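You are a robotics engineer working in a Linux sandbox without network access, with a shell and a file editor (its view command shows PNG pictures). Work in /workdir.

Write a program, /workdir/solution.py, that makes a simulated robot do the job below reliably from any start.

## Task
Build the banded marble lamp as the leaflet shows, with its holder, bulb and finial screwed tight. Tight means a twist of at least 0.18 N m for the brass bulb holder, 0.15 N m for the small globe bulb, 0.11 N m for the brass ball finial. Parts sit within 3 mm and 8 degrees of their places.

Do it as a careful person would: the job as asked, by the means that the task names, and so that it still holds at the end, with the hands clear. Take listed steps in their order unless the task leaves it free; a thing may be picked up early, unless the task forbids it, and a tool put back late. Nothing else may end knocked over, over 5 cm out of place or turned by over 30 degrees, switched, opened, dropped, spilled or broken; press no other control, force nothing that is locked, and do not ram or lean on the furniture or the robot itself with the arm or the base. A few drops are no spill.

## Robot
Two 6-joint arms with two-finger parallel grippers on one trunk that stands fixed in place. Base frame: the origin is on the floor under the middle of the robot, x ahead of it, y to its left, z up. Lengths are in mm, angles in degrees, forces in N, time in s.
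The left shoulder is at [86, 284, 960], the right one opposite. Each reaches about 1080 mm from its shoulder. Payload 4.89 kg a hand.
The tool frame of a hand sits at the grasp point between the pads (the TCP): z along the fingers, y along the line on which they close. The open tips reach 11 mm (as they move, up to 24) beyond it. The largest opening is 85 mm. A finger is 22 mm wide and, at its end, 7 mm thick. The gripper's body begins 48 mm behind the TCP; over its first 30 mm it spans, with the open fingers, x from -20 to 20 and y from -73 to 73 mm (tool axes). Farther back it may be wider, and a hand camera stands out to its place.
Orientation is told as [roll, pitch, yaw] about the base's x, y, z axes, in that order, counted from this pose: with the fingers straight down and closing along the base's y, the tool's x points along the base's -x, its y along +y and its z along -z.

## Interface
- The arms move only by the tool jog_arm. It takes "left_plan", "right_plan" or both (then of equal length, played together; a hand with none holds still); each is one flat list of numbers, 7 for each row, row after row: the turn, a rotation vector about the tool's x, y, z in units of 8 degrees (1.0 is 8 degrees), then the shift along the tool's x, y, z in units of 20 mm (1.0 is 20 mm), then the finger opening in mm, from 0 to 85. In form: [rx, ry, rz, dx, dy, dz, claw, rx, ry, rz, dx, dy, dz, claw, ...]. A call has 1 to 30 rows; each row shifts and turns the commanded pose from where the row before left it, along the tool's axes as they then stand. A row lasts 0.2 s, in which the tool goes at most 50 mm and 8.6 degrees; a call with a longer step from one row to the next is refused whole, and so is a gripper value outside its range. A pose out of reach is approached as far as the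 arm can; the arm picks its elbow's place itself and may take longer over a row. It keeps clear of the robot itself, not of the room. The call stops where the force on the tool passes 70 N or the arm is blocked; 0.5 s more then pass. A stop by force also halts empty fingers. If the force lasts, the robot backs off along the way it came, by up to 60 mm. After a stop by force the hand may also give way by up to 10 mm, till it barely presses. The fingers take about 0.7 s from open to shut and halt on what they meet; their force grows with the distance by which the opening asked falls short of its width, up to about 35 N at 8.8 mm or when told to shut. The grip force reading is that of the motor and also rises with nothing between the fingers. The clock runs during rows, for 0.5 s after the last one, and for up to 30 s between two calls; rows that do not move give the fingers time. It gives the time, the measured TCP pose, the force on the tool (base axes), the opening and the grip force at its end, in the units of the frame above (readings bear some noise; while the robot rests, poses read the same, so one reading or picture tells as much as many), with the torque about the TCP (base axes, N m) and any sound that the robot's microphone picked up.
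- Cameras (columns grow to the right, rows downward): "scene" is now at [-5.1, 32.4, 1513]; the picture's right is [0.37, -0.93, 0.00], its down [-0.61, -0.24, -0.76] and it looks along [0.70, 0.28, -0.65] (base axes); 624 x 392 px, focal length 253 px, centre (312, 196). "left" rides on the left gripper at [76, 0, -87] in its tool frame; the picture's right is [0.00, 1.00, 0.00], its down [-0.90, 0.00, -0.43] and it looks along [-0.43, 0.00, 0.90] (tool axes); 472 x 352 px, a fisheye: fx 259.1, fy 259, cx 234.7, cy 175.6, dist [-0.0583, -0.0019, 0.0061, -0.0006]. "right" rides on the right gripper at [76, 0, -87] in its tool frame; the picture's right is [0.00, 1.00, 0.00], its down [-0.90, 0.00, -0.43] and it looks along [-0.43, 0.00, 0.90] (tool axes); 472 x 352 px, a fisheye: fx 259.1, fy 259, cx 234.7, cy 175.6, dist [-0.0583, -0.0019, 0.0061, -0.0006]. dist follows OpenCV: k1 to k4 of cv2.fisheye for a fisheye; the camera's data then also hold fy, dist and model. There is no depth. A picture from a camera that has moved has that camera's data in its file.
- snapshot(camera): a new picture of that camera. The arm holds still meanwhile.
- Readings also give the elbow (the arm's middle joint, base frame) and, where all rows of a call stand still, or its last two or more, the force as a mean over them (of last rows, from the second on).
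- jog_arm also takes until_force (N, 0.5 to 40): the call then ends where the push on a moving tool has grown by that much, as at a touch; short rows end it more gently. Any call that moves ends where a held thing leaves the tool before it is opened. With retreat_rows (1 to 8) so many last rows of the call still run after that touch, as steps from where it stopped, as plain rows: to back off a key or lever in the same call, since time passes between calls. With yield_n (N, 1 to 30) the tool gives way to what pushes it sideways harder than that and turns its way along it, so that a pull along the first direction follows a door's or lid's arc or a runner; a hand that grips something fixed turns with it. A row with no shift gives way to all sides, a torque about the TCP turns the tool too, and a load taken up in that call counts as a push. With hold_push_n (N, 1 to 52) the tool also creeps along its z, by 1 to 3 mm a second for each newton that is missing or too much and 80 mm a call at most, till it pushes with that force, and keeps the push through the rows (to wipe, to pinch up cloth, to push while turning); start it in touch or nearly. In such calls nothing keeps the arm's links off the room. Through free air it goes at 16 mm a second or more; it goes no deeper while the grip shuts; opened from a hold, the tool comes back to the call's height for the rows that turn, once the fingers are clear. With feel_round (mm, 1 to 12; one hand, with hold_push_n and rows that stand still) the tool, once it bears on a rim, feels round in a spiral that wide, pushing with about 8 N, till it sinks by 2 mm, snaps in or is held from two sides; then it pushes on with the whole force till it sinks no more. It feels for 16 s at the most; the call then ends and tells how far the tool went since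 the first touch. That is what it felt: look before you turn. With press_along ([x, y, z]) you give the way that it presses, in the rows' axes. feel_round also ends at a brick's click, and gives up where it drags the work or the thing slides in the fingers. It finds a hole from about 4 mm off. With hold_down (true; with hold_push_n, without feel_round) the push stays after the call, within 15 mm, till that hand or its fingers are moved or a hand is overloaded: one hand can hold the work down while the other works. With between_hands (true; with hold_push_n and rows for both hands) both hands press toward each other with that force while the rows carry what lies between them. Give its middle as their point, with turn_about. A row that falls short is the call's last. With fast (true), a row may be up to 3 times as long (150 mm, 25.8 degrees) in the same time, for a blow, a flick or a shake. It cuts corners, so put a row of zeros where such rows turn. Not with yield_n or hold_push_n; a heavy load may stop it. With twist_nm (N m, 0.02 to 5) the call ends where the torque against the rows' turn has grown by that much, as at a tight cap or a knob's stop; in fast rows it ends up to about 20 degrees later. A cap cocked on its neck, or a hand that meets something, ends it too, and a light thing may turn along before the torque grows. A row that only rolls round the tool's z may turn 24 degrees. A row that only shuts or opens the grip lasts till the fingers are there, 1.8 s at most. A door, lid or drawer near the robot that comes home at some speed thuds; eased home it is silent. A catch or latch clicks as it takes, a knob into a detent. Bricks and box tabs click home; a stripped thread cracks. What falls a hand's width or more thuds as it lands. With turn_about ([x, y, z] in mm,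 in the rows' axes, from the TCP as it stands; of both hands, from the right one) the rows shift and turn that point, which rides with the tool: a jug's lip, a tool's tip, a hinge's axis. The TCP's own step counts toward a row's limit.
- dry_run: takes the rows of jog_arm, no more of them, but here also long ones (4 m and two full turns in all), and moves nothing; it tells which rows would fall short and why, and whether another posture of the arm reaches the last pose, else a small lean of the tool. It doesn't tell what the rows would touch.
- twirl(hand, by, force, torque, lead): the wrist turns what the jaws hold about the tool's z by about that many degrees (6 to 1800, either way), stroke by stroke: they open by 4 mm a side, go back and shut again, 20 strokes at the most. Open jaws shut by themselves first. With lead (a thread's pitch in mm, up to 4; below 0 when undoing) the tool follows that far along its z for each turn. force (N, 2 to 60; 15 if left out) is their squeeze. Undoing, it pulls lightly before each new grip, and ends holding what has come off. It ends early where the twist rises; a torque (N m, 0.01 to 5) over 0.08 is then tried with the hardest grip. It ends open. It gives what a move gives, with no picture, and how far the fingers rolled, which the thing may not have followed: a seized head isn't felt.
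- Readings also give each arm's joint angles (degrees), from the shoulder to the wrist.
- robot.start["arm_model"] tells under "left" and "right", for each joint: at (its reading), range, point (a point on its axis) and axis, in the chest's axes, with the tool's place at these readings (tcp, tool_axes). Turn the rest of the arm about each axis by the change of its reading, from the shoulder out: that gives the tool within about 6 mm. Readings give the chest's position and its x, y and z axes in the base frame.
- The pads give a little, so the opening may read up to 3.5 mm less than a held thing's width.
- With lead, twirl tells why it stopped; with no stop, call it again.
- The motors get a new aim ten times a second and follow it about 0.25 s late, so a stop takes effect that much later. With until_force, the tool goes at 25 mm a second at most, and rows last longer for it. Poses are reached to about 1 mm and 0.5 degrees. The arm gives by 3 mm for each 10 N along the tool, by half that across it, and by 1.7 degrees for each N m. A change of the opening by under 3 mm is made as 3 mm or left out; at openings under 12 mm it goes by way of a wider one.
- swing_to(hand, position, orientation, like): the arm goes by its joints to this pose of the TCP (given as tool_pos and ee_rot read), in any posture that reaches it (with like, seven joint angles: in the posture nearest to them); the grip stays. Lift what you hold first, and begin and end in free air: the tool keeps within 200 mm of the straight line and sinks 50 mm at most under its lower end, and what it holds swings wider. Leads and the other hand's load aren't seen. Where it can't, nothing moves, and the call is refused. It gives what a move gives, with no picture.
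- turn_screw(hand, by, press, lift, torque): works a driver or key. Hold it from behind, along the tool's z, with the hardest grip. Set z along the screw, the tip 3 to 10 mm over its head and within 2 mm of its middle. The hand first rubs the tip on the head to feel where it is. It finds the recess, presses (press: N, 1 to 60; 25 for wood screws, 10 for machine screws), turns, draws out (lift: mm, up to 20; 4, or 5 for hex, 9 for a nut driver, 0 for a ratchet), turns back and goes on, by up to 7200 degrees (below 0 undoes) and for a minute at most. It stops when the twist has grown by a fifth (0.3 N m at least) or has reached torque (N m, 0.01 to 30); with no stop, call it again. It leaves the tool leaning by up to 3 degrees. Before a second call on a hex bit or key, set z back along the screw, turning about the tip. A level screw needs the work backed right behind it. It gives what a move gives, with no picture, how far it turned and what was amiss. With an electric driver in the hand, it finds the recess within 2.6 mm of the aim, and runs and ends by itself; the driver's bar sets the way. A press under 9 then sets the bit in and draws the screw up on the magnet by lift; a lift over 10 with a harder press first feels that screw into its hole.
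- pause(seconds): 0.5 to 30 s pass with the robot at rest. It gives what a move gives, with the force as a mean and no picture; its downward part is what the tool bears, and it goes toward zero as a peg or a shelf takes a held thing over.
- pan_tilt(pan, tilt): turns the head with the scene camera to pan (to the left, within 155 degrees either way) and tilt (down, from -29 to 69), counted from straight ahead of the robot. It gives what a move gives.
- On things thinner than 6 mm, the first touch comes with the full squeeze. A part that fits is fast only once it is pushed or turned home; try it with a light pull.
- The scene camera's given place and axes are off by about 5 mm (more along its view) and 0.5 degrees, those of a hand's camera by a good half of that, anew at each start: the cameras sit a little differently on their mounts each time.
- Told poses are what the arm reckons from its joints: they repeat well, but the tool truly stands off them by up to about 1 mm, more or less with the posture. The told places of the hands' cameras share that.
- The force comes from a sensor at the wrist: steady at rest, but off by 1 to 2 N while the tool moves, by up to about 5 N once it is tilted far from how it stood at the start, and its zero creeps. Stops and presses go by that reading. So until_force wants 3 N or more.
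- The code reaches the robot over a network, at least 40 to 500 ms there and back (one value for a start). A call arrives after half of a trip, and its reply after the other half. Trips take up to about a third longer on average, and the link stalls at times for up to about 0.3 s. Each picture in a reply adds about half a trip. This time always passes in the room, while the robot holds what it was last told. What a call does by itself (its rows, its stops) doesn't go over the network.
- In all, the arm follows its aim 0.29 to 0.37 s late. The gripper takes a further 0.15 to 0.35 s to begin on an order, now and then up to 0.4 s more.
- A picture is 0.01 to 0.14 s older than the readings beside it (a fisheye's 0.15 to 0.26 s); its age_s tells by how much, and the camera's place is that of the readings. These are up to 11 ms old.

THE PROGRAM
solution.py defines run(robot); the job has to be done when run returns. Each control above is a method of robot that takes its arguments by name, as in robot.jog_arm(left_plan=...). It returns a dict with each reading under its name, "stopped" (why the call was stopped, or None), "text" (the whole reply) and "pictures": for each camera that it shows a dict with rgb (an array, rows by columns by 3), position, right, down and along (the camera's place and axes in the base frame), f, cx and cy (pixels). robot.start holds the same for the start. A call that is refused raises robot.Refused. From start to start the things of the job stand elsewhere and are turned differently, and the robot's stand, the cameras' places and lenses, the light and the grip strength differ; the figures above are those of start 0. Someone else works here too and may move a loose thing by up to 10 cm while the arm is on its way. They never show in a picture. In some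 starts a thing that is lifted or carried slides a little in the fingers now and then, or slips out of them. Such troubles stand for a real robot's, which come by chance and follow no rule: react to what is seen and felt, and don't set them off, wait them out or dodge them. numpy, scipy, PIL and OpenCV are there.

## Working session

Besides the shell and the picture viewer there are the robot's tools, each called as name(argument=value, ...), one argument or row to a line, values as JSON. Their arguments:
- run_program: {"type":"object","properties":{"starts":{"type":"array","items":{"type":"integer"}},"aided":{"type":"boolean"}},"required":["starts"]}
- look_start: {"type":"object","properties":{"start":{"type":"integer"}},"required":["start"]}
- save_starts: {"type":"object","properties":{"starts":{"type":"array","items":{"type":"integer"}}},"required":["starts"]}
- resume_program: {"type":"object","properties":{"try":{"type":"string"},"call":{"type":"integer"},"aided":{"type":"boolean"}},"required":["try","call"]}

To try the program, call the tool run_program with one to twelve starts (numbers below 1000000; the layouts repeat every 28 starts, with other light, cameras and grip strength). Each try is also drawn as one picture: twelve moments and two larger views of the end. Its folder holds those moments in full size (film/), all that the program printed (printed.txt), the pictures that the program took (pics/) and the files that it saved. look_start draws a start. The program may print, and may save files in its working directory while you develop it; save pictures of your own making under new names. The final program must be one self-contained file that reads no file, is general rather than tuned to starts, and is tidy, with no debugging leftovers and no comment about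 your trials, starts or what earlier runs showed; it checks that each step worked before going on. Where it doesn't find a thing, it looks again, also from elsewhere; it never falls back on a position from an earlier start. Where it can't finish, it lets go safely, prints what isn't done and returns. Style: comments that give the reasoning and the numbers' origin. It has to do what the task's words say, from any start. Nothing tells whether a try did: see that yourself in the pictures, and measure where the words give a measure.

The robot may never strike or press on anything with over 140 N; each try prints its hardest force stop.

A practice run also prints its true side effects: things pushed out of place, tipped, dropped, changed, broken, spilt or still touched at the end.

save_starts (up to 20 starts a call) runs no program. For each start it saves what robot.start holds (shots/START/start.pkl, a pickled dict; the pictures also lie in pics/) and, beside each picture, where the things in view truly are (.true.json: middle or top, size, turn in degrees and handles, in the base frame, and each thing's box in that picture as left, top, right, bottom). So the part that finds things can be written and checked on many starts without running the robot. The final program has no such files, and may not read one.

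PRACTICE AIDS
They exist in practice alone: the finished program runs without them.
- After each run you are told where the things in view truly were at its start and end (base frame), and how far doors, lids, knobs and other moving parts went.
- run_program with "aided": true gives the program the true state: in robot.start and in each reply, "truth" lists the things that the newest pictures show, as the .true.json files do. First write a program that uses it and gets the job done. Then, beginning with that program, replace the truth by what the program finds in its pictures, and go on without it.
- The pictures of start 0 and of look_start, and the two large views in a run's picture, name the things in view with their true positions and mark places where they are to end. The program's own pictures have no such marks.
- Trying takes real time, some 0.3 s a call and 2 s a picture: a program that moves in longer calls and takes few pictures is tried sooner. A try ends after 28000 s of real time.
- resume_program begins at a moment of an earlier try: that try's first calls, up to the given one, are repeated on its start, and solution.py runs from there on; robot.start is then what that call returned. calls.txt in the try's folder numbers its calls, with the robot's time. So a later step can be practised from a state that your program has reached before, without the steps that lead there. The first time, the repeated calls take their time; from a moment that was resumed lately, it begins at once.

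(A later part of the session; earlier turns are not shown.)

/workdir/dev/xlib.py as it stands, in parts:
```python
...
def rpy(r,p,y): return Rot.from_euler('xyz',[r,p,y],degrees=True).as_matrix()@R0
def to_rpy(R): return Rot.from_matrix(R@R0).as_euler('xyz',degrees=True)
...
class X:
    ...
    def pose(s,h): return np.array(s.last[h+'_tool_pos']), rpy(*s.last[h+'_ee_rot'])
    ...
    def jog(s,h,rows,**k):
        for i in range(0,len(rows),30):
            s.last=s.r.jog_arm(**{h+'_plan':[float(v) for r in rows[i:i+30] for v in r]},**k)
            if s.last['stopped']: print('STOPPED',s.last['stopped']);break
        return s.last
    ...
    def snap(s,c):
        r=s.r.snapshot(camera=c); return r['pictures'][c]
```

View /tmp/m.png

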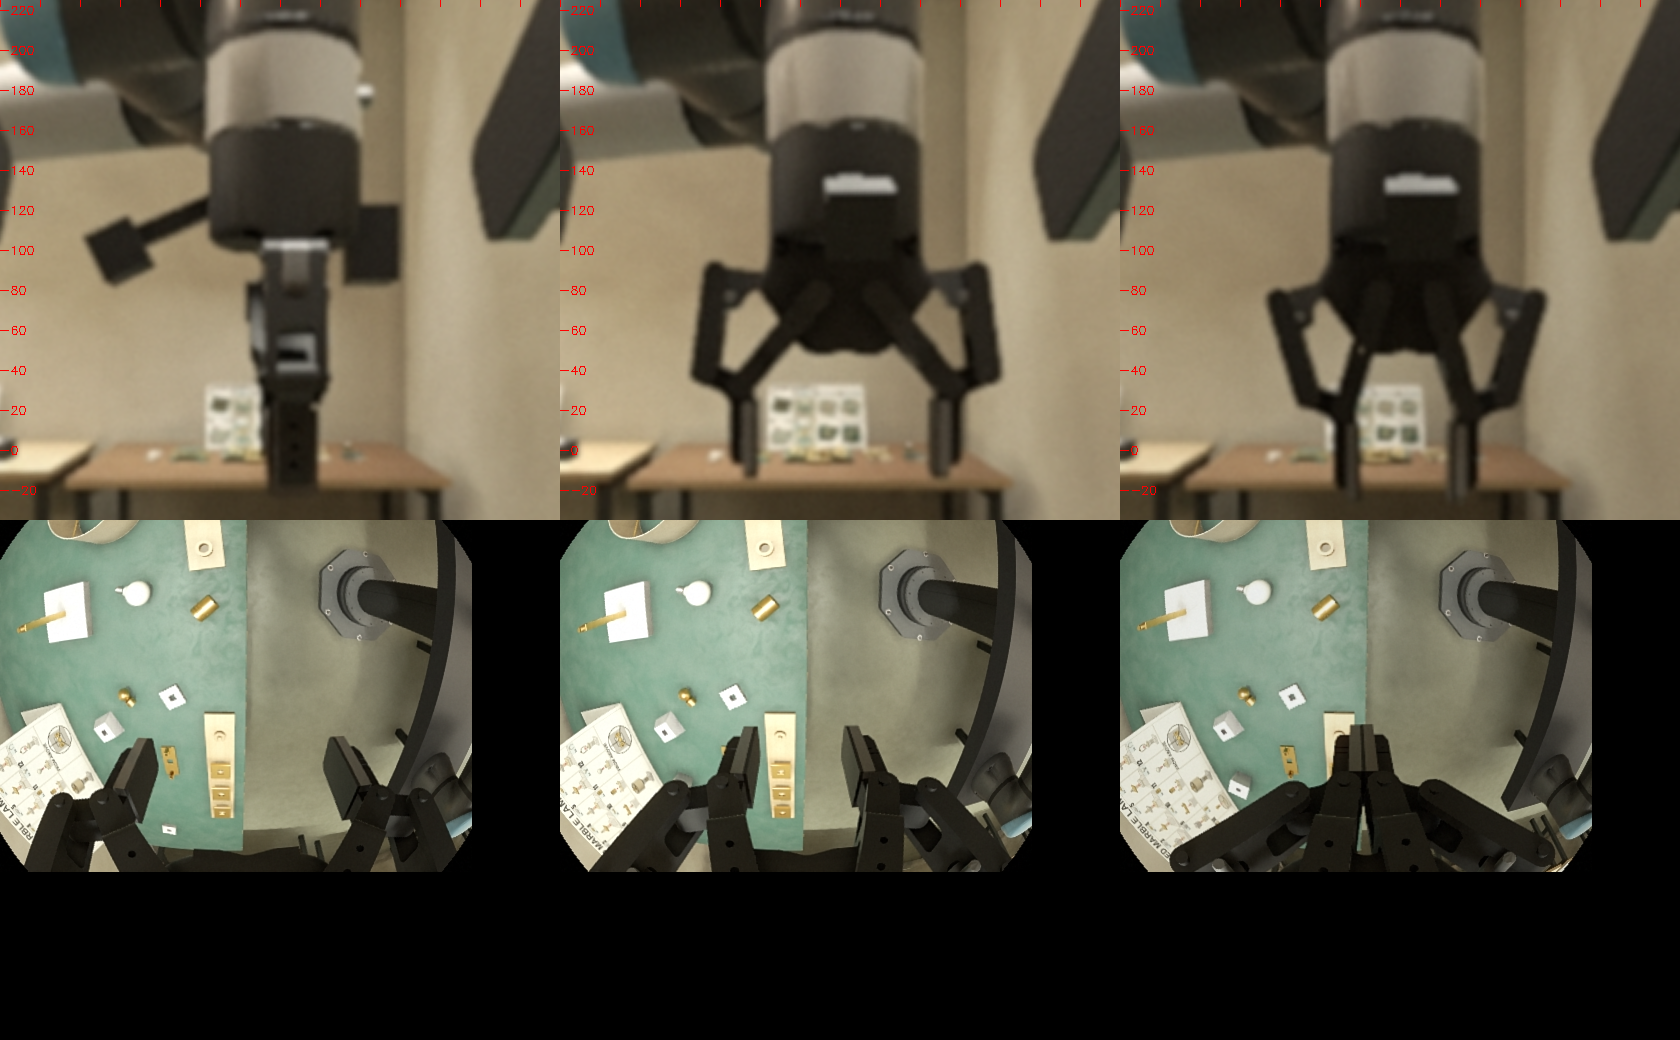

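```bash
cd /workdir/dev
cat > kin.py <<'E'
SHOULDER={'left':np.array([60.,420,960]),'right':np.array([60.,-420,960])}
QLO=np.array([-170,-95,2,-66,-170,-175.]);QHI=np.array([170,112,164,273,170,175.])
MIR=np.diag([1.,-1,1])
def fk(h,q):
    q1,q2,q3,q4,q5,q6=np.radians(q); az=-q1
    e=np.array([np.cos(az),np.sin(az),0]);n=np.array([-np.sin(az),np.cos(az),0]);up=np.array([0,0,1.])
    ph=q2+q3-q4
    u=np.cos(ph)*e-np.sin(ph)*up;w=-np.sin(ph)*e-np.cos(ph)*up
    z=np.sin(q5)*w-np.cos(q5)*n
    y0=np.cross(z,-u)
    x=np.cos(q6)*-u-np.sin(q6)*y0
    p=SHOULDER['left']+425*(np.sin(q2)*e+np.cos(q2)*up)+392*(np.sin(q2+q3)*e+np.cos(q2+q3)*up)-134*n+100*u+242*z
    R=np.column_stack([x,np.cross(z,x),z])
    return (p,R) if h=='left' else (MIR@p,MIR@R@MIR)
def ik(h,p,R):
    if h=='right': p,R=MIR@p,MIR@R@MIR
    z=R[:,2];c=p-242*z-SHOULDER['left'];r=np.hypot(c[0],c[1])
    if r<140: return None
    az=np.arctan2(c[1],c[0])+np.arcsin(134/r)
    e=np.array([np.cos(az),np.sin(az),0]);n=np.array([-np.sin(az),np.cos(az),0])
    q5=np.arccos(np.clip(-z@n,-1,1));ph=np.arctan2(-z@e,-z[2])
    u=np.cos(ph)*e-np.sin(ph)*np.array([0,0,1.])
    c=c-100*u;a,b=c@e,c[2];k=(a*a+b*b-425**2-392**2)/(2*425*392)
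    if abs(k)>1:return None
    q3=np.arccos(k);q2=np.arctan2(a,b)-np.arctan2(392*np.sin(q3),425+392*k)
    q6=np.arctan2(-R[:,0]@np.cross(z,-u),R[:,0]@-u)
    q=np.degrees([-az,q2,q3,q2+q3-ph,q5,q6])
    return q if (q>=QLO).all() and (q<=QHI).all() else None
def jq(s,h): return np.delete(s.last[h+'_joint angles'],2)
def path_rows(poses,g):
    return [list(Rot.from_matrix(Ra.T@Rb).as_rotvec(degrees=True)/8)+list(Ra.T@(pb-pa)/20)+[g] for (pa,Ra),(pb,Rb) in zip(poses,poses[1:])]
def go(s,h,p,R,g=None,fast=False,still=1):
    if g is not None:s.grip[h]=g
    p=np.array(p,float);p0,Ra=s.pose(h);q0=ik(h,p0,Ra);q1=ik(h,p,R)
    if q1 is None: print('UNREACHABLE',h,p,to_rpy(R));return False
    k=2.5 if fast else 1
    for n in range(1,200):
        P=[(p0+(p-p0)*t,fk(h,q0+(q1-q0)*t)[1]) for t in np.linspace(0,1,n+1)]
        rows=path_rows(P,s.grip[h]);a=np.array(rows)
        if np.linalg.norm(a[:,:3],axis=1).max()<1.05*k and np.linalg.norm(a[:,3:6],axis=1).max()<2.4*k:break
    s.jog(h,rows+[[0]*6+[s.grip[h]]]*still,**({'fast':True} if fast else {}))
    p1,R1=s.pose(h)
    e=np.linalg.norm(p1-p)
    if e>3: print('go err',h,np.round(p1-p,1))
    return True
E
python3 - <<'E'
exec(open('xlib.py').read()+open('kin.py').read())
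for s in (0,1,5):
    d=pickle.load(open(f'/workdir/shots/{s}/start.pkl','rb'))
    for h in('left','right'):
        q=np.delete(d[h+'_joint angles'],2);p,R=fk(h,q);print(np.round(p-d[h+'_tool_pos'],1),np.round(to_rpy(R),1),np.round(ik(h,p,R)-q,2))
print(ik('left',np.array([974.5, 399.9, 964.0]),rpy(0,-40.3,.1)))
z=np.array([d['left_tool_pos']+d['right_tool_pos'] for d in (pickle.load(open(f'/workdir/shots/{s}/start.pkl','rb')) for s in range(28))]);print(z.min(0),z.max(0))
E
cat > e4.py <<'E'
VIEWS=[('left',(700,660,1040),(0,0,0)),('left',(800,620,1040),(0,-10,-70)),('left',(870,420,1040),(0,-8,0)),('left',(700,400,1040),(0,0,0)),('left',(790,300,1040),(0,-5,90)),('left',(820,170,1040),(0,-10,-10)),('left',(680,150,1040),(0,0,0)),('left',(600,520,1060),None),
('right',(680,60,1040),(0,0,0)),('right',(830,-30,1040),(0,-18,15)),('right',(790,-60,1040),(0,-12,-80)),('right',(680,-200,1040),(0,0,0)),('right',(860,-230,1040),(0,-8,0)),('right',(790,-280,1040),(0,0,80))]
def run(robot):
    x=X(robot);t0=time.time();log=[]
    go(x,'right',[600,-400,1060],rpy(0,0,0))
    for h,p,r in VIEWS:
        ok=go(x,h,p,rpy(*(r or (0,0,0))),fast=True,still=2)
        if r and ok: log.append((h,x.pose(h),x.last[h+'_grip_width'],x.snap(h)))
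    pickle.dump(log,open('log.pkl','wb'))
    E=[]
    p0=x.pose('right')[0]
    for d in (0,0,0.3,0.3,0.3,0.3,-.3,-.3,-.3,-.3,5,-5,5,-5):
        x.jog('right',[[0,0,0,d/20,0,0,85],[0]*6+[85]]);p,R=x.pose('right');E.append(np.round(R.T@(p-p0),1).tolist())
    print(E)
    print('real',t0%10000,time.time()-t0)
E
cat xlib.py kin.py e4.py > ../solution.py
```

```text
[ 0.   0.2 -0.5] [-0.   0.1 -0. ] [-0. -0. -0. -0.  0. -0.]
[-0.   0.2 -0.6] [0. 0. 0.] [-0.  0.  0.  0.  0. -0.]
[-0.5  0.6  0.2] [-0. -0.  0.] [ 0.  0. -0.  0.  0.  0.]
[-0.3  0.7 -0.2] [-0.   0.1 -0. ] [ 0.  0. -0. -0.  0.  0.]
[-0.3  0.   0.1] [-0.1 -0.  -0.1] [-0. -0.  0.  0.  0. -0.]
[-0.2  0.  -0.2] [ 0.1  0.1 -0.1] [-0.  0. -0.  0.  0. -0.]
[ -8.63926742  47.46886398  67.1001587  154.55424945  84.48881888
  -6.53282381]
[ 441.8  287.4  997.9  534.3 -228.8 1004.2] [ 692.6  568.7 1105.9  656.5   -8.1 1094.4]
```

run_program(
  starts=[0,1,2,3,4,5,6,7,8,9,10,11],
  aided=true,
)

```text
start 0: the program ran to its end; ended at 58 s after 42 calls; force stops 0; side effects: none; picture: runs/007_start0/film.png
truly, at the start (base frame, mm): marble lamp foot middle [953.0, 3.0, 821.0], turned -90.0 degrees; short marble block middle [904.0, 267.0, 756.0], turned -154.0 degrees; brass band middle [657.0, 520.0, 761.0], turned -91.0 degrees; thin marble block middle [823.0, 638.0, 746.0], turned -10.0 degrees; brass band middle [656.0, 445.0, 761.0], turned -91.0 degrees; thin marble block middle [742.0, 193.0, 746.0], turned 26.0 degrees; brass band middle [655.0, 370.0, 761.0], turned -91.0 degrees; tall marble block middle [912.0, 435.0, 762.0], turned 153.0 degrees; harp saddle middle [770.0, 358.0, 752.0], turned 90.0 degrees; brass lamp harp middle [680.0, -182.0, 817.0], turned -85.0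 degrees; small lampshade middle [853.0, -196.0, 794.0], turned 110.0 degrees; brass bulb holder middle [671.0, 26.0, 755.0], turned 39.0 degrees; small globe bulb middle [799.0, -14.0, 759.0], turned -83.0 degrees; brass ball finial middle [839.0, 190.0, 752.0], turned 123.0 degrees; oak parts stand middle [675.0, -137.0, 755.0], turned -85.0 degrees; oak peg board middle [655.0, 395.0, 751.0], turned -91.0 degrees
truly, at the end (base frame, mm): marble lamp foot middle [953.0, 3.0, 821.0], turned -90.0 degrees; short marble block middle [904.0, 267.0, 756.0], turned -154.0 degrees; brass band middle [657.0, 520.0, 761.0], turned -91.0 degrees; thin marble block middle [823.0, 638.0, 746.0], turned -10.0 degrees; brass band middle [656.0, 445.0, 761.0], turned -91.0 degrees; thin marble block middle [742.0, 193.0, 746.0], turned 26.0 degrees; brass band middle [655.0, 370.0, 761.0], turned -91.0 degrees; tall marble block middle [912.0, 435.0, 762.0], turned 153.0 degrees; harp saddle middle [770.0, 358.0, 752.0], turned 90.0 degrees; brass lamp harp middle [680.0, -182.0, 817.0], turned -85.0 degrees; small lampshade middle [853.0, -196.0, 794.0], turned 110.0 degrees; brass bulb holder middle [671.0, 26.0, 755.0], turned 39.0 degrees; small globe bulb middle [799.0, -14.0, 759.0], turned -83.0 degrees; brass ball finial middle [839.0, 190.0, 752.0], turned 123.0 degrees; oak peg board middle [655.0, 395.0, 751.0], turned -91.0 degrees; oak parts stand middle [675.0, -137.0, 755.0], turned -85.0 degrees
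[[-0.1, 0.0, -0.0], [-0.1, 0.0, -0.0], [-0.1, 0.0, -0.0], [-0.1, 0.0, -0.0], [0.5, -0.5, 0.0], [0.5, -0.5, 0.0], [0.5, -0.5, 0.0], [0.5, -0.5, 0.0], [-0.1, -0.1, -0.1], [-0.1, -0.1, -0.1], [4.9, -0.4, 0.1], [-0.5, 0.1, -0.1], [4.4, -0.2, -0.1], [-0.3, 0.2, 0.1]]
real 4653.239321947098 63.43795657157898

start 1: the program ran to its end; ended at 50 s after 42 calls; force stops 0; side effects: none; picture: runs/007_start1/film.png
truly, at the start (base frame, mm): marble lamp foot middle [844.0, 147.0, 821.0], turned -90.0 degrees; short marble block middle [952.0, 349.0, 756.0], turned -82.0 degrees; brass band middle [649.0, 577.0, 761.0], turned -90.0 degrees; thin marble block middle [887.0, 276.0, 746.0], turned -96.0 degrees; brass band middle [649.0, 502.0, 761.0], turned -90.0 degrees; thin marble block middle [781.0, 299.0, 746.0], turned -179.0 degrees; brass band middle [649.0, 427.0, 761.0], turned -90.0 degrees; tall marble block middle [911.0, 578.0, 762.0], turned 12.0 degrees; harp saddle middle [864.0, 252.0, 759.0], turned 141.0 degrees; brass lamp harp middle [764.0, -254.0, 817.0], turned -77.0 degrees; small lampshade middle [1017.0, 22.0, 794.0], turned 68.0 degrees; brass bulb holder middle [720.0, 180.0, 755.0], turned -73.0 degrees; small globe bulb middle [692.0, -26.0, 759.0], turned 154.0 degrees; brass ball finial middle [657.0, 164.0, 752.0], turned -141.0 degrees; oak peg board middle [649.0, 452.0, 751.0], turned -90.0 degrees; oak parts stand middle [753.0, -210.0, 755.0], turned -77.0 degrees
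truly, at the end (base frame, mm): marble lamp foot middle [844.0, 147.0, 821.0], turned -90.0 degrees; short marble block middle [952.0, 349.0, 756.0], turned -82.0 degrees; brass band middle [649.0, 577.0, 761.0], turned -90.0 degrees; thin marble block middle [887.0, 276.0, 746.0], turned -96.0 degrees; brass band middle [649.0, 502.0, 761.0], turned -90.0 degrees; thin marble block middle [781.0, 299.0, 746.0], turned -179.0 degrees; brass band middle [649.0, 427.0, 761.0], turned -90.0 degrees; tall marble block middle [911.0, 578.0, 762.0], turned 12.0 degrees; harp saddle middle [864.0, 252.0, 759.0], turned 141.0 degrees; brass lamp harp middle [764.0, -254.0, 817.0], turned -77.0 degrees; small lampshade middle [1017.0, 22.0, 794.0], turned 68.0 degrees; brass bulb holder middle [720.0, 180.0, 755.0], turned -73.0 degrees; small globe bulb middle [692.0, -26.0, 759.0], turned 154.0 degrees; brass ball finial middle [657.0, 164.0, 752.0], turned -141.0 degrees; oak parts stand middle [753.0, -210.0, 755.0], turned -77.0 degrees; oak peg board middle [649.0, 452.0, 751.0], turned -90.0 degrees
[[-0.1, 0.0, 0.1], [-0.1, 0.0, 0.1], [-0.1, 0.0, 0.1], [1.0, -0.4, 0.1], [1.0, -0.4, 0.1], [1.0, -0.3, 0.1], [1.0, -0.3, 0.1], [1.0, -0.4, 0.1], [1.0, -0.4, 0.1], [0.1, -0.2, 0.1], [5.4, 0.2, 0.5], [0.9, 0.4, 0.5], [5.1, -0.1, 0.3], [0.6, 0.3, 0.2]]
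real 4617.141517877579 67.29508113861084

start 2: the program ran to its end; ended at 60 s after 42 calls; force stops 0; side effects: none; picture: runs/007_start2/film.png
truly, at the start (base frame, mm): marble lamp foot middle [876.0, 189.0, 821.0], turned 89.0 degrees; short marble block middle [810.0, 312.0, 756.0], turned 10.0 degrees; brass band middle [701.0, 543.0, 761.0], turned -88.0 degrees; thin marble block middle [858.0, 619.0, 746.0], turned 13.0 degrees; brass band middle [704.0, 468.0, 761.0], turned -88.0 degrees; thin marble block middle [726.0, 638.0, 746.0], turned -74.0 degrees; brass band middle [707.0, 393.0, 761.0], turned -88.0 degrees; tall marble block middle [801.0, 529.0, 762.0], turned -63.0 degrees; harp saddle middle [916.0, 505.0, 752.0], turned -93.0 degrees; brass lamp harp middle [810.0, -239.0, 817.0], turned -90.0 degrees; small lampshade middle [978.0, -125.0, 794.0], turned -98.0 degrees; brass bulb holder middle [767.0, -63.0, 755.0], turned 175.0 degrees; small globe bulb middle [718.0, 101.0, 759.0], turned 63.0 degrees; brass ball finial middle [948.0, 85.0, 752.0], turned -103.0 degrees; oak peg board middle [706.0, 418.0, 751.0], turned -88.0 degrees; oak parts stand middle [809.0, -194.0, 755.0], turned -90.0 degrees
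truly, at the end (base frame, mm): marble lamp foot middle [876.0, 189.0, 821.0], turned 89.0 degrees; short marble block middle [810.0, 312.0, 756.0], turned 10.0 degrees; brass band middle [701.0, 543.0, 761.0], turned -88.0 degrees; thin marble block middle [858.0, 619.0, 746.0], turned 13.0 degrees; brass band middle [704.0, 468.0, 761.0], turned -88.0 degrees; thin marble block middle [726.0, 638.0, 746.0], turned -74.0 degrees; brass band middle [707.0, 393.0, 761.0], turned -88.0 degrees; tall marble block middle [801.0, 529.0, 762.0], turned -63.0 degrees; harp saddle middle [916.0, 505.0, 752.0], turned -93.0 degrees; brass lamp harp middle [810.0, -239.0, 817.0], turned -90.0 degrees; small lampshade middle [978.0, -125.0, 794.0], turned -98.0 degrees; brass bulb holder middle [767.0, -63.0, 755.0], turned 175.0 degrees; small globe bulb middle [718.0, 101.0, 759.0], turned 63.0 degrees; brass ball finial middle [948.0, 85.0, 752.0], turned -103.0 degrees; oak parts stand middle [809.0, -194.0, 755.0], turned -90.0 degrees; oak peg board middle [706.0, 418.0, 751.0], turned -88.0 degrees
[[-0.0, 0.0, 0.1], [-0.0, 0.0, 0.1], [-0.0, 0.0, 0.1], [-0.0, 0.0, 0.1], [1.4, 0.5, 0.0], [1.4, 0.5, 0.0], [1.3, 0.5, 0.0], [1.3, 0.5, 0.0], [0.1, 0.1, 0.1], [0.1, 0.1, 0.1], [5.4, 0.1, 0.3], [0.0, 0.1, 0.1], [5.2, 0.3, 0.1], [-0.1, 0.0, 0.1]]
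real 4617.27694606781 70.7270929813385

start 3: the program ran to its end; ended at 56 s after 42 calls; force stops 0; side effects: none; picture: runs/007_start3/film.png
truly, at the start (base frame, mm): marble lamp foot middle [859.0, 161.0, 821.0], turned -88.0 degrees; short marble block middle [952.0, 434.0, 756.0], turned -80.0 degrees; brass band middle [713.0, 594.0, 761.0], turned -86.0 degrees; thin marble block middle [820.0, 423.0, 746.0], turned -95.0 degrees; brass band middle [719.0, 519.0, 761.0], turned -86.0 degrees; thin marble block middle [831.0, 567.0, 746.0], turned 108.0 degrees; brass band middle [724.0, 444.0, 761.0], turned -86.0 degrees; tall marble block middle [911.0, 312.0, 762.0], turned 131.0 degrees; harp saddle middle [829.0, 428.0, 764.0], turned -33.0 degrees; brass lamp harp middle [740.0, -286.0, 817.0], turned -92.0 degrees; small lampshade middle [884.0, -19.0, 794.0], turned -58.0 degrees; brass bulb holder middle [718.0, 132.0, 755.0], turned 110.0 degrees; small globe bulb middle [703.0, -127.0, 759.0], turned -84.0 degrees; brass ball finial middle [875.0, -159.0, 752.0], turned 70.0 degrees; oak parts stand middle [740.0, -241.0, 755.0], turned -92.0 degrees; oak peg board middle [722.0, 469.0, 751.0], turned -86.0 degrees
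truly, at the end (base frame, mm): marble lamp foot middle [859.0, 161.0, 821.0], turned -88.0 degrees; short marble block middle [952.0, 434.0, 756.0], turned -80.0 degrees; brass band middle [713.0, 594.0, 761.0], turned -86.0 degrees; thin marble block middle [820.0, 423.0, 746.0], turned -95.0 degrees; brass band middle [719.0, 519.0, 761.0], turned -86.0 degrees; thin marble block middle [831.0, 567.0, 746.0], turned 108.0 degrees; brass band middle [724.0, 444.0, 761.0], turned -86.0 degrees; tall marble block middle [911.0, 312.0, 762.0], turned 131.0 degrees; harp saddle middle [829.0, 428.0, 764.0], turned -33.0 degrees; brass lamp harp middle [740.0, -286.0, 817.0], turned -92.0 degrees; small lampshade middle [884.0, -19.0, 794.0], turned -58.0 degrees; brass bulb holder middle [718.0, 132.0, 755.0], turned 110.0 degrees; small globe bulb middle [703.0, -127.0, 759.0], turned -84.0 degrees; brass ball finial middle [875.0, -159.0, 752.0], turned 70.0 degrees; oak parts stand middle [740.0, -241.0, 755.0], turned -92.0 degrees; oak peg board middle [722.0, 469.0, 751.0], turned -86.0 degrees
[[-0.0, -0.1, -0.0], [-0.0, -0.1, -0.0], [-0.0, -0.1, -0.0], [-0.0, -0.1, -0.0], [1.1, -0.6, -0.2], [1.1, -0.6, -0.1], [1.0, -0.6, -0.1], [1.1, -0.6, -0.1], [-0.2, -0.4, -0.2], [-0.2, -0.4, -0.2], [5.3, -0.6, -0.1], [0.1, -0.1, -0.3], [4.3, -0.1, -0.2], [0.2, -0.2, -0.2]]
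real 4588.609846353531 69.37993311882019

start 4: the program ran to its end; ended at 55 s after 42 calls; force stops 0; side effects: none; picture: runs/007_start4/film.png
truly, at the start (base frame, mm): marble lamp foot middle [891.0, 230.0, 821.0], turned 2.0 degrees; short marble block middle [790.0, 538.0, 756.0], turned 176.0 degrees; brass band middle [653.0, 668.0, 761.0], turned -83.0 degrees; thin marble block middle [868.0, 335.0, 746.0], turned -173.0 degrees; brass band middle [662.0, 594.0, 761.0], turned -83.0 degrees; thin marble block middle [856.0, 693.0, 746.0], turned -121.0 degrees; brass band middle [671.0, 519.0, 761.0], turned -83.0 degrees; tall marble block middle [767.0, 449.0, 762.0], turned -15.0 degrees; harp saddle middle [839.0, 699.0, 764.0], turned 88.0 degrees; brass lamp harp middle [719.0, -166.0, 817.0], turned -68.0 degrees; small lampshade middle [979.0, -6.0, 794.0], turned -11.0 degrees; brass bulb holder middle [696.0, 322.0, 755.0], turned -123.0 degrees; small globe bulb middle [744.0, 146.0, 759.0], turned 92.0 degrees; brass ball finial middle [719.0, 243.0, 752.0], turned 159.0 degrees; oak peg board middle [668.0, 544.0, 751.0], turned -83.0 degrees; oak parts stand middle [701.0, -125.0, 755.0], turned -68.0 degrees
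truly, at the end (base frame, mm): marble lamp foot middle [891.0, 230.0, 821.0], turned 2.0 degrees; short marble block middle [790.0, 538.0, 756.0], turned 176.0 degrees; brass band middle [653.0, 668.0, 761.0], turned -83.0 degrees; thin marble block middle [868.0, 335.0, 746.0], turned -173.0 degrees; brass band middle [662.0, 594.0, 761.0], turned -83.0 degrees; thin marble block middle [856.0, 693.0, 746.0], turned -121.0 degrees; brass band middle [671.0, 519.0, 761.0], turned -83.0 degrees; tall marble block middle [767.0, 449.0, 762.0], turned -15.0 degrees; harp saddle middle [839.0, 699.0, 764.0], turned 88.0 degrees; brass lamp harp middle [719.0, -166.0, 817.0], turned -68.0 degrees; small lampshade middle [979.0, -6.0, 794.0], turned -11.0 degrees; brass bulb holder middle [696.0, 322.0, 755.0], turned -123.0 degrees; small globe bulb middle [744.0, 146.0, 759.0], turned 92.0 degrees; brass ball finial middle [719.0, 243.0, 752.0], turned 159.0 degrees; oak peg board middle [668.0, 544.0, 751.0], turned -83.0 degrees; oak parts stand middle [701.0, -125.0, 755.0], turned -68.0 degrees
[[0.0, 0.0, 0.0], [0.0, 0.0, 0.0], [0.0, 0.0, 0.0], [0.8, -0.6, 0.2], [0.8, -0.6, 0.2], [0.8, -0.6, 0.2], [0.8, -0.6, 0.2], [0.8, -0.6, 0.2], [0.8, -0.6, 0.2], [-0.2, -0.1, 0.2], [4.9, -0.3, 0.4], [-0.1, -0.3, 0.2], [4.5, -0.3, 0.1], [-0.2, -0.4, 0.1]]
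real 4589.105167627335 71.1323630809784

start 5: the program ran to its end; ended at 47 s after 42 calls; force stops 0; side effects: none; picture: runs/007_start5/film.png
truly, at the start (base frame, mm): marble lamp foot middle [858.0, 110.0, 821.0], turned -58.0 degrees; short marble block middle [785.0, 271.0, 756.0], turned -14.0 degrees; brass band middle [664.0, 476.0, 761.0], turned -87.0 degrees; thin marble block middle [764.0, 505.0, 746.0], turned -157.0 degrees; brass band middle [668.0, 401.0, 761.0], turned -87.0 degrees; thin marble block middle [811.0, 419.0, 746.0], turned -79.0 degrees; brass band middle [671.0, 326.0, 761.0], turned -87.0 degrees; tall marble block middle [843.0, 654.0, 762.0], turned -155.0 degrees; harp saddle middle [687.0, 195.0, 762.0], turned 146.0 degrees; brass lamp harp middle [656.0, -262.0, 817.0], turned -89.0 degrees; small lampshade middle [933.0, -115.0, 794.0], turned -37.0 degrees; brass bulb holder middle [748.0, -24.0, 755.0], turned -80.0 degrees; small globe bulb middle [747.0, 80.0, 759.0], turned 12.0 degrees; brass ball finial middle [782.0, -265.0, 752.0], turned 175.0 degrees; oak parts stand middle [654.0, -217.0, 755.0], turned -89.0 degrees; oak peg board middle [670.0, 351.0, 751.0], turned -87.0 degrees
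truly, at the end (base frame, mm): marble lamp foot middle [858.0, 110.0, 821.0], turned -58.0 degrees; short marble block middle [785.0, 271.0, 756.0], turned -14.0 degrees; brass band middle [664.0, 476.0, 761.0], turned -87.0 degrees; thin marble block middle [764.0, 505.0, 746.0], turned -157.0 degrees; brass band middle [668.0, 401.0, 761.0], turned -87.0 degrees; thin marble block middle [811.0, 419.0, 746.0], turned -79.0 degrees; brass band middle [671.0, 326.0, 761.0], turned -87.0 degrees; tall marble block middle [843.0, 654.0, 762.0], turned -155.0 degrees; harp saddle middle [687.0, 195.0, 762.0], turned 146.0 degrees; brass lamp harp middle [656.0, -262.0, 817.0], turned -89.0 degrees; small lampshade middle [933.0, -115.0, 794.0], turned -37.0 degrees; brass bulb holder middle [748.0, -24.0, 755.0], turned -80.0 degrees; small globe bulb middle [747.0, 80.0, 759.0], turned 12.0 degrees; brass ball finial middle [782.0, -265.0, 752.0], turned 175.0 degrees; oak parts stand middle [654.0, -217.0, 755.0], turned -89.0 degrees; oak peg board middle [670.0, 351.0, 751.0], turned -87.0 degrees
[[-0.0, -0.1, -0.1], [-0.0, -0.1, -0.1], [-0.0, -0.1, -0.1], [-0.0, -0.1, -0.1], [1.2, -0.2, 0.0], [1.1, -0.2, 0.0], [1.1, -0.2, 0.0], [1.1, -0.2, 0.0], [0.1, -0.1, 0.0], [0.1, -0.1, 0.0], [5.1, -0.5, -0.1], [-0.3, 0.2, -0.0], [4.9, -0.3, -0.2], [0.2, -0.0, -0.2]]
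real 4588.067448377609 65.1766517162323

start 6: the program ran to its end; ended at 45 s after 42 calls; force stops 0; side effects: none; picture: runs/007_start6/film.png
truly, at the start (base frame, mm): marble lamp foot middle [793.0, 155.0, 821.0], turned -165.0 degrees; short marble block middle [861.0, 281.0, 756.0], turned 53.0 degrees; brass band middle [664.0, 541.0, 761.0], turned -88.0 degrees; thin marble block middle [884.0, 548.0, 746.0], turned -82.0 degrees; brass band middle [666.0, 466.0, 761.0], turned -88.0 degrees; thin marble block middle [751.0, 403.0, 746.0], turned 95.0 degrees; brass band middle [668.0, 391.0, 761.0], turned -88.0 degrees; tall marble block middle [849.0, 685.0, 762.0], turned -67.0 degrees; harp saddle middle [874.0, 534.0, 764.0], turned -14.0 degrees; brass lamp harp middle [649.0, -140.0, 817.0], turned -93.0 degrees; small lampshade middle [876.0, -46.0, 794.0], turned 149.0 degrees; brass bulb holder middle [650.0, 188.0, 755.0], turned 177.0 degrees; small globe bulb middle [892.0, 121.0, 759.0], turned -103.0 degrees; brass ball finial middle [761.0, -189.0, 752.0], turned 160.0 degrees; oak parts stand middle [650.0, -95.0, 755.0], turned -93.0 degrees; oak peg board middle [667.0, 416.0, 751.0], turned -88.0 degrees
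truly, at the end (base frame, mm): marble lamp foot middle [793.0, 155.0, 821.0], turned -165.0 degrees; short marble block middle [861.0, 281.0, 756.0], turned 53.0 degrees; brass band middle [664.0, 541.0, 761.0], turned -88.0 degrees; thin marble block middle [884.0, 548.0, 746.0], turned -82.0 degrees; brass band middle [666.0, 466.0, 761.0], turned -88.0 degrees; thin marble block middle [751.0, 403.0, 746.0], turned 95.0 degrees; brass band middle [668.0, 391.0, 761.0], turned -88.0 degrees; tall marble block middle [849.0, 685.0, 762.0], turned -67.0 degrees; harp saddle middle [874.0, 534.0, 764.0], turned -14.0 degrees; brass lamp harp middle [649.0, -140.0, 817.0], turned -93.0 degrees; small lampshade middle [876.0, -46.0, 794.0], turned 149.0 degrees; brass bulb holder middle [650.0, 188.0, 755.0], turned 177.0 degrees; small globe bulb middle [892.0, 121.0, 759.0], turned -103.0 degrees; brass ball finial middle [761.0, -189.0, 752.0], turned 160.0 degrees; oak peg board middle [667.0, 416.0, 751.0], turned -88.0 degrees; oak parts stand middle [650.0, -95.0, 755.0], turned -93.0 degrees
[[-0.1, 0.0, 0.1], [-0.1, 0.0, -0.0], [-0.1, 0.0, 0.1], [1.1, -0.7, 0.3], [1.1, -0.6, 0.2], [1.1, -0.6, 0.3], [1.0, -0.6, 0.2], [1.1, -0.6, 0.3], [0.0, 0.1, 0.2], [0.1, 0.1, 0.1], [5.2, -0.3, 0.3], [0.1, -0.0, 0.4], [5.3, -0.2, 0.5], [-0.0, -0.1, 0.5]]
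real 4654.656853437424 54.196330070495605

start 7: the program ran to its end; ended at 49 s after 42 calls; force stops 0; side effects: none; picture: runs/007_start7/film.png
truly, at the start (base frame, mm): marble lamp foot middle [993.0, 126.0, 821.0], turned 38.0 degrees; short marble block middle [963.0, 282.0, 756.0], turned 11.0 degrees; brass band middle [733.0, 516.0, 761.0], turned -79.0 degrees; thin marble block middle [951.0, 553.0, 746.0], turned -98.0 degrees; brass band middle [747.0, 442.0, 761.0], turned -79.0 degrees; thin marble block middle [789.0, 629.0, 746.0], turned 60.0 degrees; brass band middle [761.0, 368.0, 761.0], turned -79.0 degrees; tall marble block middle [930.0, 427.0, 762.0], turned 122.0 degrees; harp saddle middle [708.0, 148.0, 752.0], turned -51.0 degrees; brass lamp harp middle [775.0, -272.0, 817.0], turned -84.0 degrees; small lampshade middle [930.0, -139.0, 794.0], turned 164.0 degrees; brass bulb holder middle [790.0, 27.0, 755.0], turned 28.0 degrees; small globe bulb middle [819.0, 178.0, 759.0], turned 75.0 degrees; brass ball finial middle [699.0, 68.0, 752.0], turned -48.0 degrees; oak parts stand middle [769.0, -227.0, 755.0], turned -84.0 degrees; oak peg board middle [756.0, 393.0, 751.0], turned -79.0 degrees
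truly, at the end (base frame, mm): marble lamp foot middle [993.0, 126.0, 821.0], turned 38.0 degrees; short marble block middle [963.0, 282.0, 756.0], turned 11.0 degrees; brass band middle [733.0, 516.0, 761.0], turned -79.0 degrees; thin marble block middle [951.0, 553.0, 746.0], turned -98.0 degrees; brass band middle [747.0, 442.0, 761.0], turned -79.0 degrees; thin marble block middle [789.0, 629.0, 746.0], turned 60.0 degrees; brass band middle [761.0, 368.0, 761.0], turned -79.0 degrees; tall marble block middle [930.0, 427.0, 762.0], turned 122.0 degrees; harp saddle middle [708.0, 148.0, 752.0], turned -51.0 degrees; brass lamp harp middle [775.0, -272.0, 817.0], turned -84.0 degrees; small lampshade middle [930.0, -139.0, 794.0], turned 164.0 degrees; brass bulb holder middle [790.0, 27.0, 755.0], turned 28.0 degrees; small globe bulb middle [819.0, 178.0, 759.0], turned 75.0 degrees; brass ball finial middle [699.0, 68.0, 752.0], turned -48.0 degrees; oak parts stand middle [769.0, -227.0, 755.0], turned -84.0 degrees; oak peg board middle [756.0, 393.0, 751.0], turned -79.0 degrees
[[-0.1, 0.0, 0.1], [-0.1, 0.0, 0.1], [-0.1, 0.0, 0.1], [-0.1, 0.0, 0.1], [1.1, -0.1, -0.0], [1.1, -0.1, 0.1], [1.1, -0.1, -0.0], [1.1, -0.1, -0.0], [-0.1, -0.1, 0.2], [-0.1, -0.1, 0.1], [4.4, 0.2, -0.0], [0.2, -0.2, 0.0], [4.3, -0.0, 0.1], [0.0, -0.5, 0.4]]
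real 4654.599968194962 55.05630803108215

start 8: the program ran to its end; ended at 50 s after 42 calls; force stops 0; side effects: none; picture: runs/007_start8/film.png
truly, at the start (base frame, mm): marble lamp foot middle [899.0, 103.0, 821.0], turned -81.0 degrees; short marble block middle [868.0, 385.0, 756.0], turned 86.0 degrees; brass band middle [724.0, 547.0, 761.0], turned -88.0 degrees; thin marble block middle [881.0, 283.0, 746.0], turned -141.0 degrees; brass band middle [727.0, 472.0, 761.0], turned -88.0 degrees; thin marble block middle [771.0, 194.0, 746.0], turned 154.0 degrees; brass band middle [730.0, 398.0, 761.0], turned -88.0 degrees; tall marble block middle [678.0, 115.0, 762.0], turned -84.0 degrees; harp saddle middle [788.0, 299.0, 757.0], turned -99.0 degrees; brass lamp harp middle [673.0, -220.0, 817.0], turned -80.0 degrees; small lampshade middle [973.0, -85.0, 794.0], turned 103.0 degrees; brass bulb holder middle [759.0, 71.0, 755.0], turned -102.0 degrees; small globe bulb middle [766.0, -190.0, 759.0], turned -69.0 degrees; brass ball finial middle [673.0, -6.0, 752.0], turned 162.0 degrees; oak peg board middle [729.0, 422.0, 751.0], turned -88.0 degrees; oak parts stand middle [665.0, -175.0, 755.0], turned -80.0 degrees
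truly, at the end (base frame, mm): marble lamp foot middle [899.0, 103.0, 821.0], turned -81.0 degrees; short marble block middle [868.0, 385.0, 756.0], turned 86.0 degrees; brass band middle [724.0, 547.0, 761.0], turned -88.0 degrees; thin marble block middle [881.0, 283.0, 746.0], turned -141.0 degrees; brass band middle [727.0, 472.0, 761.0], turned -88.0 degrees; thin marble block middle [771.0, 194.0, 746.0], turned 154.0 degrees; brass band middle [730.0, 398.0, 761.0], turned -88.0 degrees; tall marble block middle [678.0, 115.0, 762.0], turned -84.0 degrees; harp saddle middle [788.0, 299.0, 757.0], turned -99.0 degrees; brass lamp harp middle [673.0, -220.0, 817.0], turned -80.0 degrees; small lampshade middle [973.0, -85.0, 794.0], turned 103.0 degrees; brass bulb holder middle [759.0, 71.0, 755.0], turned -102.0 degrees; small globe bulb middle [766.0, -190.0, 759.0], turned -69.0 degrees; brass ball finial middle [673.0, -6.0, 752.0], turned 162.0 degrees; oak parts stand middle [665.0, -175.0, 755.0], turned -80.0 degrees; oak peg board middle [729.0, 422.0, 751.0], turned -88.0 degrees
[[-0.1, 0.0, -0.0], [-0.1, 0.0, -0.0], [-0.1, 0.0, -0.0], [0.5, -0.3, 0.0], [0.5, -0.3, 0.0], [0.5, -0.3, 0.0], [0.5, -0.3, 0.0], [0.5, -0.3, 0.0], [0.5, -0.3, 0.0], [0.5, -0.3, 0.0], [4.5, -0.9, 0.2], [0.2, -0.3, -0.1], [4.3, -0.7, 0.1], [-0.4, -0.4, -0.1]]
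real 4618.534692525864 64.92280697822571

start 9: the program ran to its end; ended at 45 s after 42 calls; force stops 0; side effects: none; picture: runs/007_start9/film.png
truly, at the start (base frame, mm): marble lamp foot middle [903.0, 103.0, 821.0], turned 89.0 degrees; short marble block middle [919.0, 348.0, 756.0], turned -83.0 degrees; brass band middle [715.0, 540.0, 761.0], turned -91.0 degrees; thin marble block middle [874.0, 423.0, 746.0], turned -89.0 degrees; brass band middle [714.0, 465.0, 761.0], turned -91.0 degrees; thin marble block middle [881.0, 634.0, 746.0], turned -152.0 degrees; brass band middle [712.0, 390.0, 761.0], turned -91.0 degrees; tall marble block middle [939.0, 245.0, 762.0], turned 132.0 degrees; harp saddle middle [912.0, 479.0, 752.0], turned 14.0 degrees; brass lamp harp middle [726.0, -246.0, 817.0], turned -80.0 degrees; small lampshade middle [894.0, -208.0, 794.0], turned 81.0 degrees; brass bulb holder middle [937.0, -21.0, 755.0], turned -29.0 degrees; small globe bulb middle [761.0, 20.0, 759.0], turned 50.0 degrees; brass ball finial middle [795.0, 97.0, 752.0], turned 126.0 degrees; oak peg board middle [713.0, 415.0, 751.0], turned -91.0 degrees; oak parts stand middle [718.0, -202.0, 755.0], turned -80.0 degrees
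truly, at the end (base frame, mm): marble lamp foot middle [903.0, 103.0, 821.0], turned 89.0 degrees; short marble block middle [919.0, 348.0, 756.0], turned -83.0 degrees; brass band middle [715.0, 540.0, 761.0], turned -91.0 degrees; thin marble block middle [874.0, 423.0, 746.0], turned -89.0 degrees; brass band middle [714.0, 465.0, 761.0], turned -91.0 degrees; thin marble block middle [881.0, 634.0, 746.0], turned -152.0 degrees; brass band middle [712.0, 390.0, 761.0], turned -91.0 degrees; tall marble block middle [939.0, 245.0, 762.0], turned 132.0 degrees; harp saddle middle [912.0, 479.0, 752.0], turned 14.0 degrees; brass lamp harp middle [726.0, -246.0, 817.0], turned -80.0 degrees; small lampshade middle [894.0, -208.0, 794.0], turned 81.0 degrees; brass bulb holder middle [937.0, -21.0, 755.0], turned -29.0 degrees; small globe bulb middle [761.0, 20.0, 759.0], turned 50.0 degrees; brass ball finial middle [795.0, 97.0, 752.0], turned 126.0 degrees; oak parts stand middle [718.0, -202.0, 755.0], turned -80.0 degrees; oak peg board middle [713.0, 415.0, 751.0], turned -91.0 degrees
[[-0.1, -0.1, 0.1], [-0.1, -0.1, -0.0], [-0.1, -0.1, 0.1], [1.1, -0.3, -0.0], [1.1, -0.3, -0.0], [1.1, -0.3, -0.0], [1.1, -0.3, -0.0], [1.1, -0.3, -0.0], [0.2, -0.1, -0.1], [0.2, -0.1, -0.1], [4.8, -0.2, -0.0], [0.5, 0.2, 0.0], [4.7, -0.2, 0.2], [0.1, 0.1, 0.0]]
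real 4618.992480516434 62.65889286994934

start 10: the program ran to its end; ended at 45 s after 42 calls; force stops 0; side effects: none; picture: runs/007_start10/film.png
truly, at the start (base frame, mm): marble lamp foot middle [794.0, 318.0, 821.0], turned 99.0 degrees; short marble block middle [873.0, 442.0, 756.0], turned 126.0 degrees; brass band middle [668.0, 583.0, 761.0], turned -93.0 degrees; thin marble block middle [885.0, 654.0, 746.0], turned -176.0 degrees; brass band middle [664.0, 508.0, 761.0], turned -93.0 degrees; thin marble block middle [769.0, 430.0, 746.0], turned -92.0 degrees; brass band middle [661.0, 433.0, 761.0], turned -93.0 degrees; tall marble block middle [789.0, 207.0, 762.0], turned 107.0 degrees; harp saddle middle [819.0, 665.0, 752.0], turned 68.0 degrees; brass lamp harp middle [710.0, -156.0, 817.0], turned -96.0 degrees; small lampshade middle [1044.0, 5.0, 794.0], turned -19.0 degrees; brass bulb holder middle [812.0, 90.0, 755.0], turned -66.0 degrees; small globe bulb middle [644.0, 43.0, 759.0], turned -7.0 degrees; brass ball finial middle [888.0, 115.0, 752.0], turned 139.0 degrees; oak parts stand middle [714.0, -111.0, 755.0], turned -96.0 degrees; oak peg board middle [662.0, 458.0, 751.0], turned -93.0 degrees
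truly, at the end (base frame, mm): marble lamp foot middle [794.0, 318.0, 821.0], turned 99.0 degrees; short marble block middle [873.0, 442.0, 756.0], turned 126.0 degrees; brass band middle [668.0, 583.0, 761.0], turned -93.0 degrees; thin marble block middle [885.0, 654.0, 746.0], turned -176.0 degrees; brass band middle [664.0, 508.0, 761.0], turned -93.0 degrees; thin marble block middle [769.0, 430.0, 746.0], turned -92.0 degrees; brass band middle [661.0, 433.0, 761.0], turned -93.0 degrees; tall marble block middle [789.0, 207.0, 762.0], turned 107.0 degrees; harp saddle middle [819.0, 665.0, 752.0], turned 68.0 degrees; brass lamp harp middle [710.0, -156.0, 817.0], turned -96.0 degrees; small lampshade middle [1044.0, 5.0, 794.0], turned -19.0 degrees; brass bulb holder middle [812.0, 90.0, 755.0], turned -66.0 degrees; small globe bulb middle [644.0, 43.0, 759.0], turned -7.0 degrees; brass ball finial middle [888.0, 115.0, 752.0], turned 139.0 degrees; oak peg board middle [662.0, 458.0, 751.0], turned -93.0 degrees; oak parts stand middle [714.0, -111.0, 755.0], turned -96.0 degrees
[[-0.2, 0.0, -0.0], [-0.2, 0.0, -0.0], [-0.2, 0.0, -0.0], [-0.2, 0.0, -0.0], [0.9, -0.5, -0.1], [0.9, -0.5, -0.1], [0.9, -0.5, -0.1], [0.9, -0.5, -0.1], [-0.2, -0.2, -0.1], [-0.2, -0.2, -0.1], [5.2, -0.4, 0.2], [-0.6, 0.0, 0.2], [5.1, -0.3, 0.2], [-0.6, -0.3, 0.1]]
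real 4588.274113893509 65.32044315338135

start 11: the program ran to its end; ended at 55 s after 42 calls; force stops 0; side effects: none; picture: runs/007_start11/film.png
truly, at the start (base frame, mm): marble lamp foot middle [882.0, 152.0, 821.0], turned -159.0 degrees; short marble block middle [875.0, 436.0, 756.0], turned -99.0 degrees; brass band middle [770.0, 547.0, 761.0], turned -94.0 degrees; thin marble block middle [936.0, 545.0, 746.0], turned -134.0 degrees; brass band middle [764.0, 472.0, 761.0], turned -94.0 degrees; thin marble block middle [742.0, 650.0, 746.0], turned 45.0 degrees; brass band middle [758.0, 398.0, 761.0], turned -94.0 degrees; tall marble block middle [876.0, 307.0, 762.0], turned -39.0 degrees; harp saddle middle [742.0, 217.0, 757.0], turned -130.0 degrees; brass lamp harp middle [724.0, -105.0, 817.0], turned -86.0 degrees; small lampshade middle [950.0, -45.0, 794.0], turned -90.0 degrees; brass bulb holder middle [716.0, 114.0, 755.0], turned 99.0 degrees; small globe bulb middle [859.0, -176.0, 759.0], turned 76.0 degrees; brass ball finial middle [821.0, -29.0, 752.0], turned 7.0 degrees; oak parts stand middle [720.0, -61.0, 755.0], turned -86.0 degrees; oak peg board middle [760.0, 422.0, 751.0], turned -94.0 degrees
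truly, at the end (base frame, mm): marble lamp foot middle [882.0, 152.0, 821.0], turned -159.0 degrees; short marble block middle [875.0, 436.0, 756.0], turned -99.0 degrees; brass band middle [770.0, 547.0, 761.0], turned -94.0 degrees; thin marble block middle [936.0, 545.0, 746.0], turned -134.0 degrees; brass band middle [764.0, 472.0, 761.0], turned -94.0 degrees; thin marble block middle [742.0, 650.0, 746.0], turned 45.0 degrees; brass band middle [758.0, 398.0, 761.0], turned -94.0 degrees; tall marble block middle [876.0, 307.0, 762.0], turned -39.0 degrees; harp saddle middle [742.0, 217.0, 757.0], turned -130.0 degrees; brass lamp harp middle [724.0, -105.0, 817.0], turned -86.0 degrees; small lampshade middle [950.0, -45.0, 794.0], turned -90.0 degrees; brass bulb holder middle [716.0, 114.0, 755.0], turned 99.0 degrees; small globe bulb middle [859.0, -176.0, 759.0], turned 76.0 degrees; brass ball finial middle [821.0, -29.0, 752.0], turned 7.0 degrees; oak peg board middle [760.0, 422.0, 751.0], turned -94.0 degrees; oak parts stand middle [720.0, -61.0, 755.0], turned -86.0 degrees
[[-0.1, -0.1, -0.0], [-0.1, -0.1, -0.0], [-0.1, -0.1, -0.0], [0.6, -0.4, -0.0], [0.6, -0.4, -0.0], [0.6, -0.4, -0.0], [0.6, -0.4, -0.1], [0.6, -0.4, -0.0], [0.6, -0.4, -0.0], [-0.2, -0.3, -0.1], [5.1, -0.2, -0.1], [-0.5, -0.1, -0.2], [5.1, -0.1, -0.0], [-0.1, -0.3, -0.0]]
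real 4654.743556976318 61.24941349029541
```

```bash
cd /workdir; tail -qn1 runs/*/printed.txt | grep real; df -h . | tail -1
```

```text
real 134.65899395942688
real 4653.239321947098 63.43795657157898
real 4617.141517877579 67.29508113861084
real 4588.274113893509 65.32044315338135
real 4654.743556976318 61.24941349029541
real 4617.27694606781 70.7270929813385
real 4588.609846353531 69.37993311882019
real 4589.105167627335 71.1323630809784
real 4588.067448377609 65.1766517162323
real 4654.656853437424 54.196330070495605
real 4654.599968194962 55.05630803108215
real 4618.534692525864 64.92280697822571
real 4618.992480516434 62.65889286994934
/dev/vda        252G  1.6G   80G   2% /
```

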